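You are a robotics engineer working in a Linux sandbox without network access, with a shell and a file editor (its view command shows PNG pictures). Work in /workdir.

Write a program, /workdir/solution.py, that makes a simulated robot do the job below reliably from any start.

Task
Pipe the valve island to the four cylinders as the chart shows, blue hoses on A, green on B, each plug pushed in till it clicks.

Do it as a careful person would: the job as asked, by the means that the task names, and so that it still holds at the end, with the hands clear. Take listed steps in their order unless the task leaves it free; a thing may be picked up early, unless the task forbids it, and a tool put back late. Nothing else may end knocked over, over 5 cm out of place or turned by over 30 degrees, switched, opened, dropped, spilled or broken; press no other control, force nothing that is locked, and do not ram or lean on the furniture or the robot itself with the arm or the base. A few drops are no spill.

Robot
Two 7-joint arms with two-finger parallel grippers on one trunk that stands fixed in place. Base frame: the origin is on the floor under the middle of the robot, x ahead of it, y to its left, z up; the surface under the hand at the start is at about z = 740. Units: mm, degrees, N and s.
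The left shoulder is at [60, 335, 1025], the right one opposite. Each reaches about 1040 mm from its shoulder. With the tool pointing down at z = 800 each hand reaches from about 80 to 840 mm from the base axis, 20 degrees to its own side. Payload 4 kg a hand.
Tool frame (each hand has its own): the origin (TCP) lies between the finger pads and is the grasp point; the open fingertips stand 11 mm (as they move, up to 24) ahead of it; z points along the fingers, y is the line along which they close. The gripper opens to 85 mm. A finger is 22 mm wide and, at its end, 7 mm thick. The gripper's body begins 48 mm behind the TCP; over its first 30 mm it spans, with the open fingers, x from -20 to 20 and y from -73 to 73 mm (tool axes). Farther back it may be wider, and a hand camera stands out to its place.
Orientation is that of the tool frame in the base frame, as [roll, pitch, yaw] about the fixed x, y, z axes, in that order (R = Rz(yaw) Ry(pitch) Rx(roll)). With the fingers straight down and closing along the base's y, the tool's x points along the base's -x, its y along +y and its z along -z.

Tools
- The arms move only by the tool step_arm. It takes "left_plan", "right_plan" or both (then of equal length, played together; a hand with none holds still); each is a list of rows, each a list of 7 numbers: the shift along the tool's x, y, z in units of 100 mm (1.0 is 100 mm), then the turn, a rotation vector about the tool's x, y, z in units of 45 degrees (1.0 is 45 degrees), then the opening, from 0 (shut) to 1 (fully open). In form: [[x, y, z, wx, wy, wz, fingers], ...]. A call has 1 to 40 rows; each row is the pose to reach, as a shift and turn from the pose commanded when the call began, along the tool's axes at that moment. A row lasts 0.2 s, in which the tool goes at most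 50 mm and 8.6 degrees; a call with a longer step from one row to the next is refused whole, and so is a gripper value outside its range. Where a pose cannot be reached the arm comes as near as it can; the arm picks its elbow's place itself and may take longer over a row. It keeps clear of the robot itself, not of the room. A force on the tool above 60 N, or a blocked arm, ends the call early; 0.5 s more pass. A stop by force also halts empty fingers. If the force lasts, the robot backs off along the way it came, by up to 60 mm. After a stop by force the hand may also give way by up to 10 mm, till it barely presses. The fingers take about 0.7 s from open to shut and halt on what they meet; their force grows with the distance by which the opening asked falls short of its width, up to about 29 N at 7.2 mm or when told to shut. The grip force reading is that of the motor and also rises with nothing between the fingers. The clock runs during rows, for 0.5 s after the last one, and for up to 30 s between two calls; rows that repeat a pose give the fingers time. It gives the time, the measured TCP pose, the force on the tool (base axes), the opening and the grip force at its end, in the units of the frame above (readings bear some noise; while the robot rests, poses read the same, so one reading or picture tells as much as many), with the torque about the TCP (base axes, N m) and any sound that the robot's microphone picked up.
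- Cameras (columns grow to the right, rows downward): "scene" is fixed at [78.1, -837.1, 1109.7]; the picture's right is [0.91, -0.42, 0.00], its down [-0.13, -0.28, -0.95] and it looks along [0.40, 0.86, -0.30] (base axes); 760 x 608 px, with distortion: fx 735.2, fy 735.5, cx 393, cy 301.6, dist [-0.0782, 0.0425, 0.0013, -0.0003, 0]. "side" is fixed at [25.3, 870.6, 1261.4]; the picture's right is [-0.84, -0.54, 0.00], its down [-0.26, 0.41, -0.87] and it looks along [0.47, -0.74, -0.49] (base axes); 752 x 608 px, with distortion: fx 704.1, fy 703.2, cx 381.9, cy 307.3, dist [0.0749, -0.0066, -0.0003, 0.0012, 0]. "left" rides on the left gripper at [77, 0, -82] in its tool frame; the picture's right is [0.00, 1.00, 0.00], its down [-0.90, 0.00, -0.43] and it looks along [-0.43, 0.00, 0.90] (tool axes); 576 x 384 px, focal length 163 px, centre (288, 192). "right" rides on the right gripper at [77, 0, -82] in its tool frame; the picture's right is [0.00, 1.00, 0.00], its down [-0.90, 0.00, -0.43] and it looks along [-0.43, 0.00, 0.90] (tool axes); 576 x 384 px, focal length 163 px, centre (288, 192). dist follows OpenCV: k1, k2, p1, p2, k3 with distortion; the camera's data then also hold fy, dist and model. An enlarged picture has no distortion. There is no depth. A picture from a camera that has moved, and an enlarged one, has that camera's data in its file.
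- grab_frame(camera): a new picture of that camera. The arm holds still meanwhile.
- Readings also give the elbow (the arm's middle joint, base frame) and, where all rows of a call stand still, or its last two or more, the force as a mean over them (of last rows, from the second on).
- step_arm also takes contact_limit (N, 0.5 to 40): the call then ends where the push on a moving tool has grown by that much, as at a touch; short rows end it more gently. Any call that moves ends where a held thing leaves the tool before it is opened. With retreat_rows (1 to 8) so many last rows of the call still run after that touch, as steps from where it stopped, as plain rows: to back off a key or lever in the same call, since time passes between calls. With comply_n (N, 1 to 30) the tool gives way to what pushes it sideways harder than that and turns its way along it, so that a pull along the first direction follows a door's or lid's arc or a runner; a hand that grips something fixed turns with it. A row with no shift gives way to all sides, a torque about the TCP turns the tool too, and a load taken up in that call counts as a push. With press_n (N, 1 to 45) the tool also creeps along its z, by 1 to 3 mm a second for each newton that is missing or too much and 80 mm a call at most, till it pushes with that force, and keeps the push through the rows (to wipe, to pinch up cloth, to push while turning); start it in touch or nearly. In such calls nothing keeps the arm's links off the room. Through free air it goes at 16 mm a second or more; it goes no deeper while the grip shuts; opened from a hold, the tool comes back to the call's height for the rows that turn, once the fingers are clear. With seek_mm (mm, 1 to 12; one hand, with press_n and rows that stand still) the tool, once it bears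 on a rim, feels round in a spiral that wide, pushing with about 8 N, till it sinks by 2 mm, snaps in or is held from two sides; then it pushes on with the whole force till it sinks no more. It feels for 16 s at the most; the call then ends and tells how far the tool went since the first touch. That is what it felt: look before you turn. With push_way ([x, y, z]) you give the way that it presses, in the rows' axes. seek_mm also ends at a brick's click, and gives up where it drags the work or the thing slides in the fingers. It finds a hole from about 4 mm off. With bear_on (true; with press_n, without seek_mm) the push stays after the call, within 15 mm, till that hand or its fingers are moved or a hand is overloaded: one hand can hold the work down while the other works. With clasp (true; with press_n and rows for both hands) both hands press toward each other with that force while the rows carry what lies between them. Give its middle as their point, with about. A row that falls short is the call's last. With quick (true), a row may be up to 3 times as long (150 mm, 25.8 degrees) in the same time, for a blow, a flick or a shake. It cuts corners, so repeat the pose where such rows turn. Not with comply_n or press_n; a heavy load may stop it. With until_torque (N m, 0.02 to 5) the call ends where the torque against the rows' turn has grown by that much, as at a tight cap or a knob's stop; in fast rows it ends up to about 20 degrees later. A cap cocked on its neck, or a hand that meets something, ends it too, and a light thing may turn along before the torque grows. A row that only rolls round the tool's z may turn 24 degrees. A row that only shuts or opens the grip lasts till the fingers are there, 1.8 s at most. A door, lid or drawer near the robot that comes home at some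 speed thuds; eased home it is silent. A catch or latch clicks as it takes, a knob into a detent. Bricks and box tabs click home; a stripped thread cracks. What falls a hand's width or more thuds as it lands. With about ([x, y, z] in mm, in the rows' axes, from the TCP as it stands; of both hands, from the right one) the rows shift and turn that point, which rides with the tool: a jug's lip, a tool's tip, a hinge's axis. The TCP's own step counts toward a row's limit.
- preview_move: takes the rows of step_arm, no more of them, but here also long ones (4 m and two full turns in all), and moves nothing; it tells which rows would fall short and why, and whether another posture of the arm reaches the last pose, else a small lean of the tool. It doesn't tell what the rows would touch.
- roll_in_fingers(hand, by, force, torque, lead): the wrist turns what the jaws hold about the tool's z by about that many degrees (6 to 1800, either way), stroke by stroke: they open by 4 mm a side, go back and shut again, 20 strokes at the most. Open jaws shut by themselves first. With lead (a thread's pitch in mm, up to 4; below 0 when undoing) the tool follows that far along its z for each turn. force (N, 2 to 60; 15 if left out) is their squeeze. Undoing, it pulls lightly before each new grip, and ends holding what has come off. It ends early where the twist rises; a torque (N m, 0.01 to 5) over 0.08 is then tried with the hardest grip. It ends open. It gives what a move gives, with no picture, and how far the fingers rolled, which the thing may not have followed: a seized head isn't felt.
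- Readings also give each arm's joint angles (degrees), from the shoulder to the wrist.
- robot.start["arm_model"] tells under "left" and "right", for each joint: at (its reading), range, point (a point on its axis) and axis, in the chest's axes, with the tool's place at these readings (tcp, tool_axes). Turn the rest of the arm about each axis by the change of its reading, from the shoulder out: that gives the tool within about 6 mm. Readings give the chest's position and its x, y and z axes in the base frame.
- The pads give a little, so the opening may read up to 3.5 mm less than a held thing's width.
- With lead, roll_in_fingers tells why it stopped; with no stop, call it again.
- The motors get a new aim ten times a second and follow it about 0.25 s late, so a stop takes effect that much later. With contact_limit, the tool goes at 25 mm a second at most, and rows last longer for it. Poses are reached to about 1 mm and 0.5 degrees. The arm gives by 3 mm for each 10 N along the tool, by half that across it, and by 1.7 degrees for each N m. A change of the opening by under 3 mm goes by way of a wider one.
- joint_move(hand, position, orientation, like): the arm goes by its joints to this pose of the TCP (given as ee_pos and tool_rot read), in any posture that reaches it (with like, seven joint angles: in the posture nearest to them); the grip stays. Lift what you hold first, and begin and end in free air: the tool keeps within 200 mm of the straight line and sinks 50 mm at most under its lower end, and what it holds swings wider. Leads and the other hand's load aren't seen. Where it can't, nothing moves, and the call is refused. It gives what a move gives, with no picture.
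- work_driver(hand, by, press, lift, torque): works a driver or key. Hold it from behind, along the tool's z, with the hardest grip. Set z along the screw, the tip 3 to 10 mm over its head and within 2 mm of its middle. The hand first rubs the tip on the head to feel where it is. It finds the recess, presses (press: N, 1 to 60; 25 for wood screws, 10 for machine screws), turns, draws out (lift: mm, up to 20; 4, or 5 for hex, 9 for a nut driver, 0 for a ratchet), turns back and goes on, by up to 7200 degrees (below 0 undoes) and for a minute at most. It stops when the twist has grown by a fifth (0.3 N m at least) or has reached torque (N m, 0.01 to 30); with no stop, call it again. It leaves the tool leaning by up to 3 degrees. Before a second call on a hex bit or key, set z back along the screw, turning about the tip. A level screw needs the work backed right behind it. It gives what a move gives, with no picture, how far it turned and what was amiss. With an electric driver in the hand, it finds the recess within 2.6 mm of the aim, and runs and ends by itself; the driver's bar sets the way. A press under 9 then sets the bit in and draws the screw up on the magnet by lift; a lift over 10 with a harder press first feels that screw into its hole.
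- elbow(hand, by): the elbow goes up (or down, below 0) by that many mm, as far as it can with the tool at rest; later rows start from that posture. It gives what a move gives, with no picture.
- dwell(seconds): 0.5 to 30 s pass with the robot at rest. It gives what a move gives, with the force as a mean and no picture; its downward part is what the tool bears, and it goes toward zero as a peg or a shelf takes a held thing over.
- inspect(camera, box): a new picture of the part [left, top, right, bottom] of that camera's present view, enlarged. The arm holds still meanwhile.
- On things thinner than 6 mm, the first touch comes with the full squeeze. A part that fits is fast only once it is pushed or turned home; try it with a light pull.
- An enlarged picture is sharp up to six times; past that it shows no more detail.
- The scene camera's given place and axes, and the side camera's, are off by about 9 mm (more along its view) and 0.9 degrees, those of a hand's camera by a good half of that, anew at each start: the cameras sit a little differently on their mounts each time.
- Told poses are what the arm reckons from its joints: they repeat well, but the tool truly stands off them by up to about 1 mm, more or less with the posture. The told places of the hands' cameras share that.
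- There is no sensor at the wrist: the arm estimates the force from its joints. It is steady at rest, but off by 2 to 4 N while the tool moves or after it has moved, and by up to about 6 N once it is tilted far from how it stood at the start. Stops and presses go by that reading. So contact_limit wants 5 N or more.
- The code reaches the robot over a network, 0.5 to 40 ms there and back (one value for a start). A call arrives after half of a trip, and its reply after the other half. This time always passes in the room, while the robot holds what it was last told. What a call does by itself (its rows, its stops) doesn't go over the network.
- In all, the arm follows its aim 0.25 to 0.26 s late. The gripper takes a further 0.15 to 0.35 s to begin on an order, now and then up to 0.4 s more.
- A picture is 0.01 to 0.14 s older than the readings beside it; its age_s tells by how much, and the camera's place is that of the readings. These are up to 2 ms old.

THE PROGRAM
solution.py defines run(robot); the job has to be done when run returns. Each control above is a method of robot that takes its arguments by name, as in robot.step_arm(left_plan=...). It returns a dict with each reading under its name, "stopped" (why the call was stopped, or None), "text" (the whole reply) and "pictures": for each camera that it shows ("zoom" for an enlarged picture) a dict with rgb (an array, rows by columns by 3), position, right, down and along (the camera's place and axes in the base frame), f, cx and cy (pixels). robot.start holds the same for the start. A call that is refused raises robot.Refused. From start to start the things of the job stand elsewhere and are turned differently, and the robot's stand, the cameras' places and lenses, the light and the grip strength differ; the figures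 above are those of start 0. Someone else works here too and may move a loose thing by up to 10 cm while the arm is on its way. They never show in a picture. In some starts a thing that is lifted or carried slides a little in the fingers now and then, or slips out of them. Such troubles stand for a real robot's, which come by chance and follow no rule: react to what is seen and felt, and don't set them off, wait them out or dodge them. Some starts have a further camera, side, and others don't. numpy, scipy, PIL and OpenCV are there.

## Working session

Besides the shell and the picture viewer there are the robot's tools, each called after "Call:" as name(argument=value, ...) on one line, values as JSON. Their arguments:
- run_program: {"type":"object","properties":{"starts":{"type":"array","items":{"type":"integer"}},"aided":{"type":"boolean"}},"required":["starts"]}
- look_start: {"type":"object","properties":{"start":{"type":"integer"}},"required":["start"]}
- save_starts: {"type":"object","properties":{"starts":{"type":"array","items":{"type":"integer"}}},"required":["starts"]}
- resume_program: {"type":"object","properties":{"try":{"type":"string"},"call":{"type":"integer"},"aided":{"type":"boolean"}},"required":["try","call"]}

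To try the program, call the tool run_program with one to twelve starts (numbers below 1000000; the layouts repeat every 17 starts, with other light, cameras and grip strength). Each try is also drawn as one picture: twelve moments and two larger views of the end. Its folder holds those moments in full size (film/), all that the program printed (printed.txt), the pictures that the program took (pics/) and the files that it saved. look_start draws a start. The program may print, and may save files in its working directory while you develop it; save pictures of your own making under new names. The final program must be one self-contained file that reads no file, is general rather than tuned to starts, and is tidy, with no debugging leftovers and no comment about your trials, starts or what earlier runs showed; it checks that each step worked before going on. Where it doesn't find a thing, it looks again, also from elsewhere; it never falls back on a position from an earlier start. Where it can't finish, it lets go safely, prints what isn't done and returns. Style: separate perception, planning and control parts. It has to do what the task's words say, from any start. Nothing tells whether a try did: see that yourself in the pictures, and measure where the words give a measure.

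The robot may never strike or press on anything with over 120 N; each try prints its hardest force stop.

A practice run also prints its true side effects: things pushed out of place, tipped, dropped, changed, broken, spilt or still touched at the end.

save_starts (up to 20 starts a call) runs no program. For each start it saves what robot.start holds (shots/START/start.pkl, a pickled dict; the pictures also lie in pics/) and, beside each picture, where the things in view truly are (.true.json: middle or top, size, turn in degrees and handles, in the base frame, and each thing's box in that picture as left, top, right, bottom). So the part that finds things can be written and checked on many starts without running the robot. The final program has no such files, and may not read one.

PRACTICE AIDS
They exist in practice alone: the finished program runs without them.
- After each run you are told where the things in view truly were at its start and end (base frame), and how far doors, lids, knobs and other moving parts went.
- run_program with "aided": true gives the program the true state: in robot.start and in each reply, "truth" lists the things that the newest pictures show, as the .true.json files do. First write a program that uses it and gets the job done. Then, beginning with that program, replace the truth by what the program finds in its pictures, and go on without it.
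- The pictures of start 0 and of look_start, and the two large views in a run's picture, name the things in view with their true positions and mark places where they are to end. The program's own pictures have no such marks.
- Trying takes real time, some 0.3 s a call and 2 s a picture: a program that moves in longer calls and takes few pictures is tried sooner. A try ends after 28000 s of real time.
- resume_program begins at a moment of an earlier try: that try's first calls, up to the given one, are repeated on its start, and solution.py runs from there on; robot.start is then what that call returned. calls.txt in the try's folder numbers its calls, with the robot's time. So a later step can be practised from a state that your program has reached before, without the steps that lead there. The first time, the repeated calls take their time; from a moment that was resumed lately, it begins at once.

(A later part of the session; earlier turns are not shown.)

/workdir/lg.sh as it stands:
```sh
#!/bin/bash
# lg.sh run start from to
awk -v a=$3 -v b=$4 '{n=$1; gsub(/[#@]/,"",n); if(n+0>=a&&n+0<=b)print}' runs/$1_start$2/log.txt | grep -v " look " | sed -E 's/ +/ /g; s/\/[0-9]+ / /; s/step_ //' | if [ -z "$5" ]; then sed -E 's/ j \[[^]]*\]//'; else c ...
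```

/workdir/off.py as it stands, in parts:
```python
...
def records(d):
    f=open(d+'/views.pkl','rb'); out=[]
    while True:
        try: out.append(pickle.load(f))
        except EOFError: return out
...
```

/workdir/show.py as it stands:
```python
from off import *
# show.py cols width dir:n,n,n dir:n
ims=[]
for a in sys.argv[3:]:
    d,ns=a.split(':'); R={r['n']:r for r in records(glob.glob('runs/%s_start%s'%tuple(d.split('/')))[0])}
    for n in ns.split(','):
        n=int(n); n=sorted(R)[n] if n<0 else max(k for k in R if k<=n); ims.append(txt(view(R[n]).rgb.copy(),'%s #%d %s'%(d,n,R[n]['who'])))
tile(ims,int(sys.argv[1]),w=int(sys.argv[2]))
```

```bash
cd /workdir && python3 -c "
from off import *
T=records('runs/010_start1')[-1]['truth']; T=T['things'] if isinstance(T,dict) else T
print(len(T),[(t['name'][:9],t['centre'][1]) for t in T[-6:]])"; grep "^@" runs/010_start6/log.txt | awk '{n=substr($1,2)+0; if(n>=285&&n<=345)print}' | grep -v "enter\|push_home" | cut -c1-150; ./lg.sh 010 1 316 318; ./lg.sh 010 9 165 166; ./lg.sh 010 16 183 187 j; ./lg.sh 010 16 225 230; grep -h "no-line" /dev/null; grep -h "line_up (None" runs/010*/log.txt | cut -c1-140
```

```text
16 [('green hos', 300.0), ('green hos', 55.0), ('blue air ', -97.0), ('blue hose', 25.0), ('blue hose', -220.0), ('green air', -111.0)]
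@285 examine (b<-223.7 371.4 6.5 h99.0 p-0.0>,#282) 
@291 take True (15.20,[-0.4  0.4 -0.2],in 0,roll 5 pitch -0)
@294 line_up (b<-3.1 -0.2 18.8 h179.9 p-0.7>,<0.1 202.9 46.1 h-0.0 p-0.0>) (b<-2.6 0.0 19.1 h179.9 p0.0>,2)
@301 seat True 2
@306 survey Scene#306(7 plugs,6 paired) 
@306 choose_start (0.06,b<-21.6 -549.7 6.5 h-78.0 p0.0>,14) 
@312 examine (b<-23.7 -546.8 6.5 h-80.6 p-0.0>,#309) 
@317 take True (15.20,[-0.4 -0.4 -0.6],in 0,roll -0 pitch -0)
@320 line_up (b<-2.8 -0.5 18.6 h179.3 p-0.7>,<-0.2 -260.7 45.8 h0.2 p0.0>) (b<-2.5 0.0 18.7 h179.8 p0.3>,14)
@327 seat True 14
@330 survey Scene#330(6 plugs,6 paired) 
@330 free_ends ((56.45,b<-201.4 -443.1 6.5 h-91.0 p0.0>),(64.86,b<-125.8 -82.4 6.5 h57.0 p0.0>)) 
@336 examine (b<-202.5 -441.2 6.5 h-90.7 p-0.0>,#333) 
@341 take True (15.20,[-0.  -0.4 -0.2],in 0,roll -0 pitch -0)
@344 line_up (b<-3.0 -0.2 18.2 h179.6 p-1.0>,<-0.1 -15.6 46.0 h0.2 p0.0>) (b<-2.9 0.0 18.3 h179.9 p0.1>,8)
 #316 r t410 [ 423.1 -198.5 863.2] [-180 0 108] F [-0.2 0. -2. ] g 8.40 
@316 shift_hose True 
 #318 r t413 [ 503.3 -182.3 1088.8] [180 0 180] F [-1. -1.5 0.7] g 21.20 thud 
 #165 l t233 [502.1 249. 767.5] [175 0 99] F [ 1.4 -1.4 -0.5] g 8.80 
 #166 l t234 [494. 247.6 863.4] [175 0 99] F [-0.6 -0.7 -2. ] g 8.80 thud 
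@166 shift_hose True 
 #184 l t260 [519.6 164.2 891.2] [-172 -12 178] F [ -3.1 -1.7 -15.1] g 19.10 j [ -19 60 -72 80 -137 -81 -50] stopped in row 6 (left hand): the arm was blocked
 #186 l t262 [ 518.2 161.4 1032.2] [-173 -8 179] F [-0.3 0.2 1.3] g 21.20 j [ -18 49 -77 68 -143 -95 -49] 
 #187 joint l t264 [ 469.5 500.4 1090.2] [-180 0 180] F [ 0.3 -1.8 -1.1] g 21.20 j [ -64 43 -90 75 -136 -101 -16] 
 #225 l t312 [446.1 104.7 765.5] [180 0 72] F [ 1.5 -0.3 0.6] g 20.70 
 #226 l t312 [447.4 109.6 765.4] [180 0 72] F [ 1. -0.5 -0.5] g 20.70 
 #227 l t314 [447.6 109.8 765.4] [180 0 72] F [ 1.8 -1.7 0.7] g 15.20 
@227 take True (15.20,[-0.4 -0.1 -0.1],in 6,roll 0 pitch -0)
 #228 l t316 [458.9 104.9 831. ] [180 0 92] F [-0.2 -1.9 1.1] g 0.00 stopped in row 8 (left hand): the held thing left the tool
 #229 l t317 [458.9 104.9 831. ] [180 0 92] F [-0.7 -0.4 1.1] g 20.70 
 #230 l t318 [458.4 105.3 862.6] [180 0 92] F [-0.9 1.4 -1.7] g 20.70 
@230 seat False 6
@370 line_up (None,<0.0 -259.7 46.0 h0.0 p0.0>) (b<-2.9 0.0 18.2 h179.8 p0.0>,14)
@104 line_up (None,<0.0 260.0 46.0 h0.1 p0.0>) (g<-2.7 0.0 21.8 h179.9 p0.3>,1)
@381 line_up (None,<-0.1 -290.1 45.9 h0.1 p0.0>) (g<-2.7 0.0 17.8 h-179.7 p-0.3>,15)
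@452 line_up (None,<-0.1 -260.0 45.9 h0.1 p0.0>) (b<-3.4 0.0 18.5 h179.9 p0.0>,14)
@474 line_up (None,<-0.2 -260.1 45.8 h0.1 p0.0>) (b<-2.3 0.0 18.8 h179.8 p0.0>,14)
@104 line_up (None,<0.0 259.9 46.0 h-0.0 p-0.0>) (g<-3.5 0.0 18.3 h-179.7 p-0.1>,1)
@126 line_up (None,<0.1 260.0 46.1 h-0.0 p-0.0>) (g<-2.7 0.0 18.2 h179.9 p0.0>,1)
```

```bash
cd /workdir && n=$(grep "^@.* survey" runs/010_start6/log.txt | awk '{n=substr($1,2)+0; if(n>=285&&n<=365)printf "%d,",n}'); python3 show.py 3 500 010/6:${n}104,-1 010/2:104,-1 010/16:-1 010/9:-1
```

```text
(no output)
```

View /workdir/tmp/a.png

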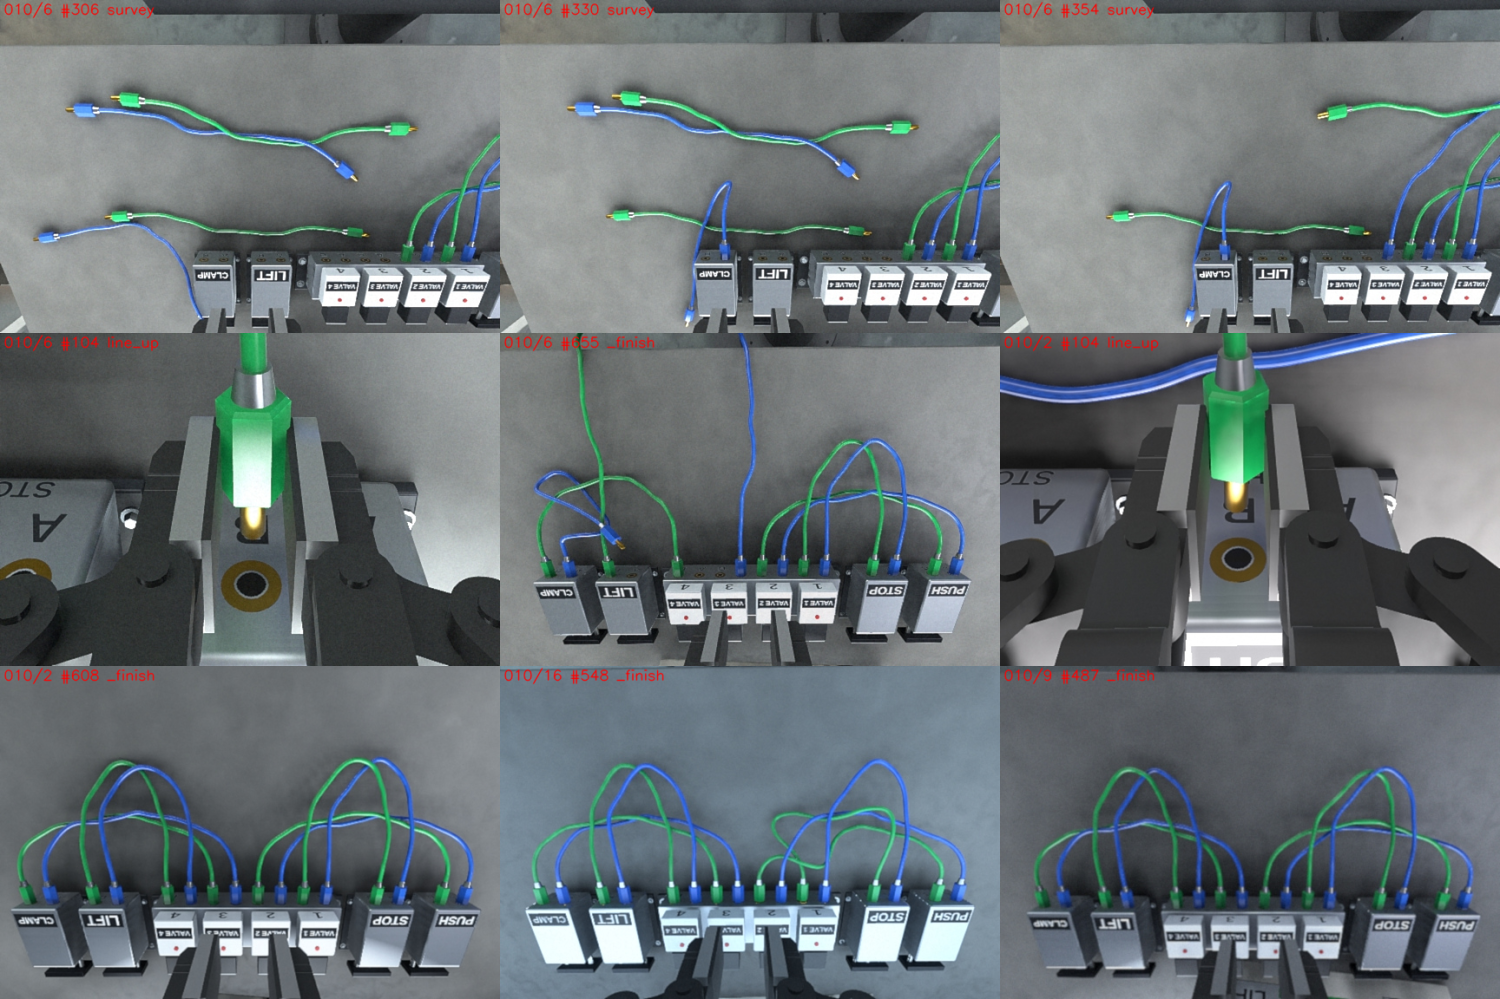

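```bash
cd /workdir && grep "^@" runs/010_start16/log.txt | awk '{n=substr($1,2)+0; if(n>=85&&n<=200)print}' | grep "free_ends\|plan_shift\|choose" | cut -c1-150; ./lg.sh 010 16 178 183; grep -h free_ends runs/010*/log.txt | sed -E 's/,[bg]<[^>]*>//g; s/.*free_ends//' | tr -d '\n ' | cut -c1-1200;  python3 show.py 4 450 010/16:87,114,135,159,175,190,215,233 010/1:416,419,422 010/2:578,581,198,192 010/1:221
```

```text
@89 free_ends ((-15.27,g<-48.6 322.1 6.5 h70.0 p0.0>)) 
@95 plan_shift Shift(g<-49.6 319.3 6.5 h70.0 p0.0> r8 -> <-106.8 303.6 9.0 h85.0 p0.0>) 
@114 free_ends ((-16.01,g<-104.6 310.6 6.5 h80.2 p0.0>)) 
@120 plan_shift Shift(g<-109.1 241.9 3.0 h-88.0 p-0.0> r3 -> <-148.1 219.4 4.5 h-88.0 p-0.0>) 
@135 free_ends ((-15.73,g<-109.0 322.4 6.5 h77.9 p0.0>)) 
@160 choose_start (0.80,g<-100.0 92.5 6.5 h-73.8 p0.0>,5) 
@190 free_ends ((-16.86,g<-79.5 364.9 6.5 h72.5 p0.0>)) 
 #178 l t249 [569.5 114.9 805.4] [-180 -2 -179] F [-2.7 0.6 0. ] g 14.70 snap stopped in row 8 (left hand): CONTACT
 #179 l t250 [568.3 114.9 805.2] [-180 -1 -179] F [ 5.3 -0.6 -0.7] g 14.70 
 #180 l t251 [568.4 114.9 805.3] [-180 -1 -179] F [1.8 1.1 0. ] g 14.70 
@180 push_home True 
 #181 l t256 [566.7 114.8 804.6] [-180 -1 -179] F [ 0. 0.5 -0.1] g 20.00 
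 #182 l t258 [567.4 115.5 862. ] [-180 -1 -179] F [-2. 2.5 -3.3] g 19.10 
@182 seat True 5
((-15.29))((-16.04))((-13.86),(61.51))((-16.03))((-12.64))((-15.67))((-13.50))()()((-15.67))((-17.21))((-14.85))((-15.48))((-15.16),(7.42))((-14.87))((-14.12))((-12.32))((-13.93),(35.84))((-12.88))((-15.65))((-15.27))((-16.01))((-15.73))((-16.86))((-13.97))((-15.77))((-15.52))((-15.53))((-15.84),(31.93))((-16.17))((-16.63))((-14.81))((-15.26))((-15.39))((-16.35))((-10.06))((-9.19))((-13.71))((-16.84))((-17.34))((-15.26))((-16.11))((-15.95))((-15.31))((-15.70))((-15.89))()()((-17.40))((-14.95))((-15.30))((-15.47))((-15.21))((-15.72))((-16.21))((56.45),(64.86))((-11.48))()()()()()()()()()()()()((-6.25))()()()()()()()()()()()()()((-15.67))((-13.02))((-11.12))((-16.60))((-16.12))((-15.21))((-15.57))((-16.44))((-16.96))
```

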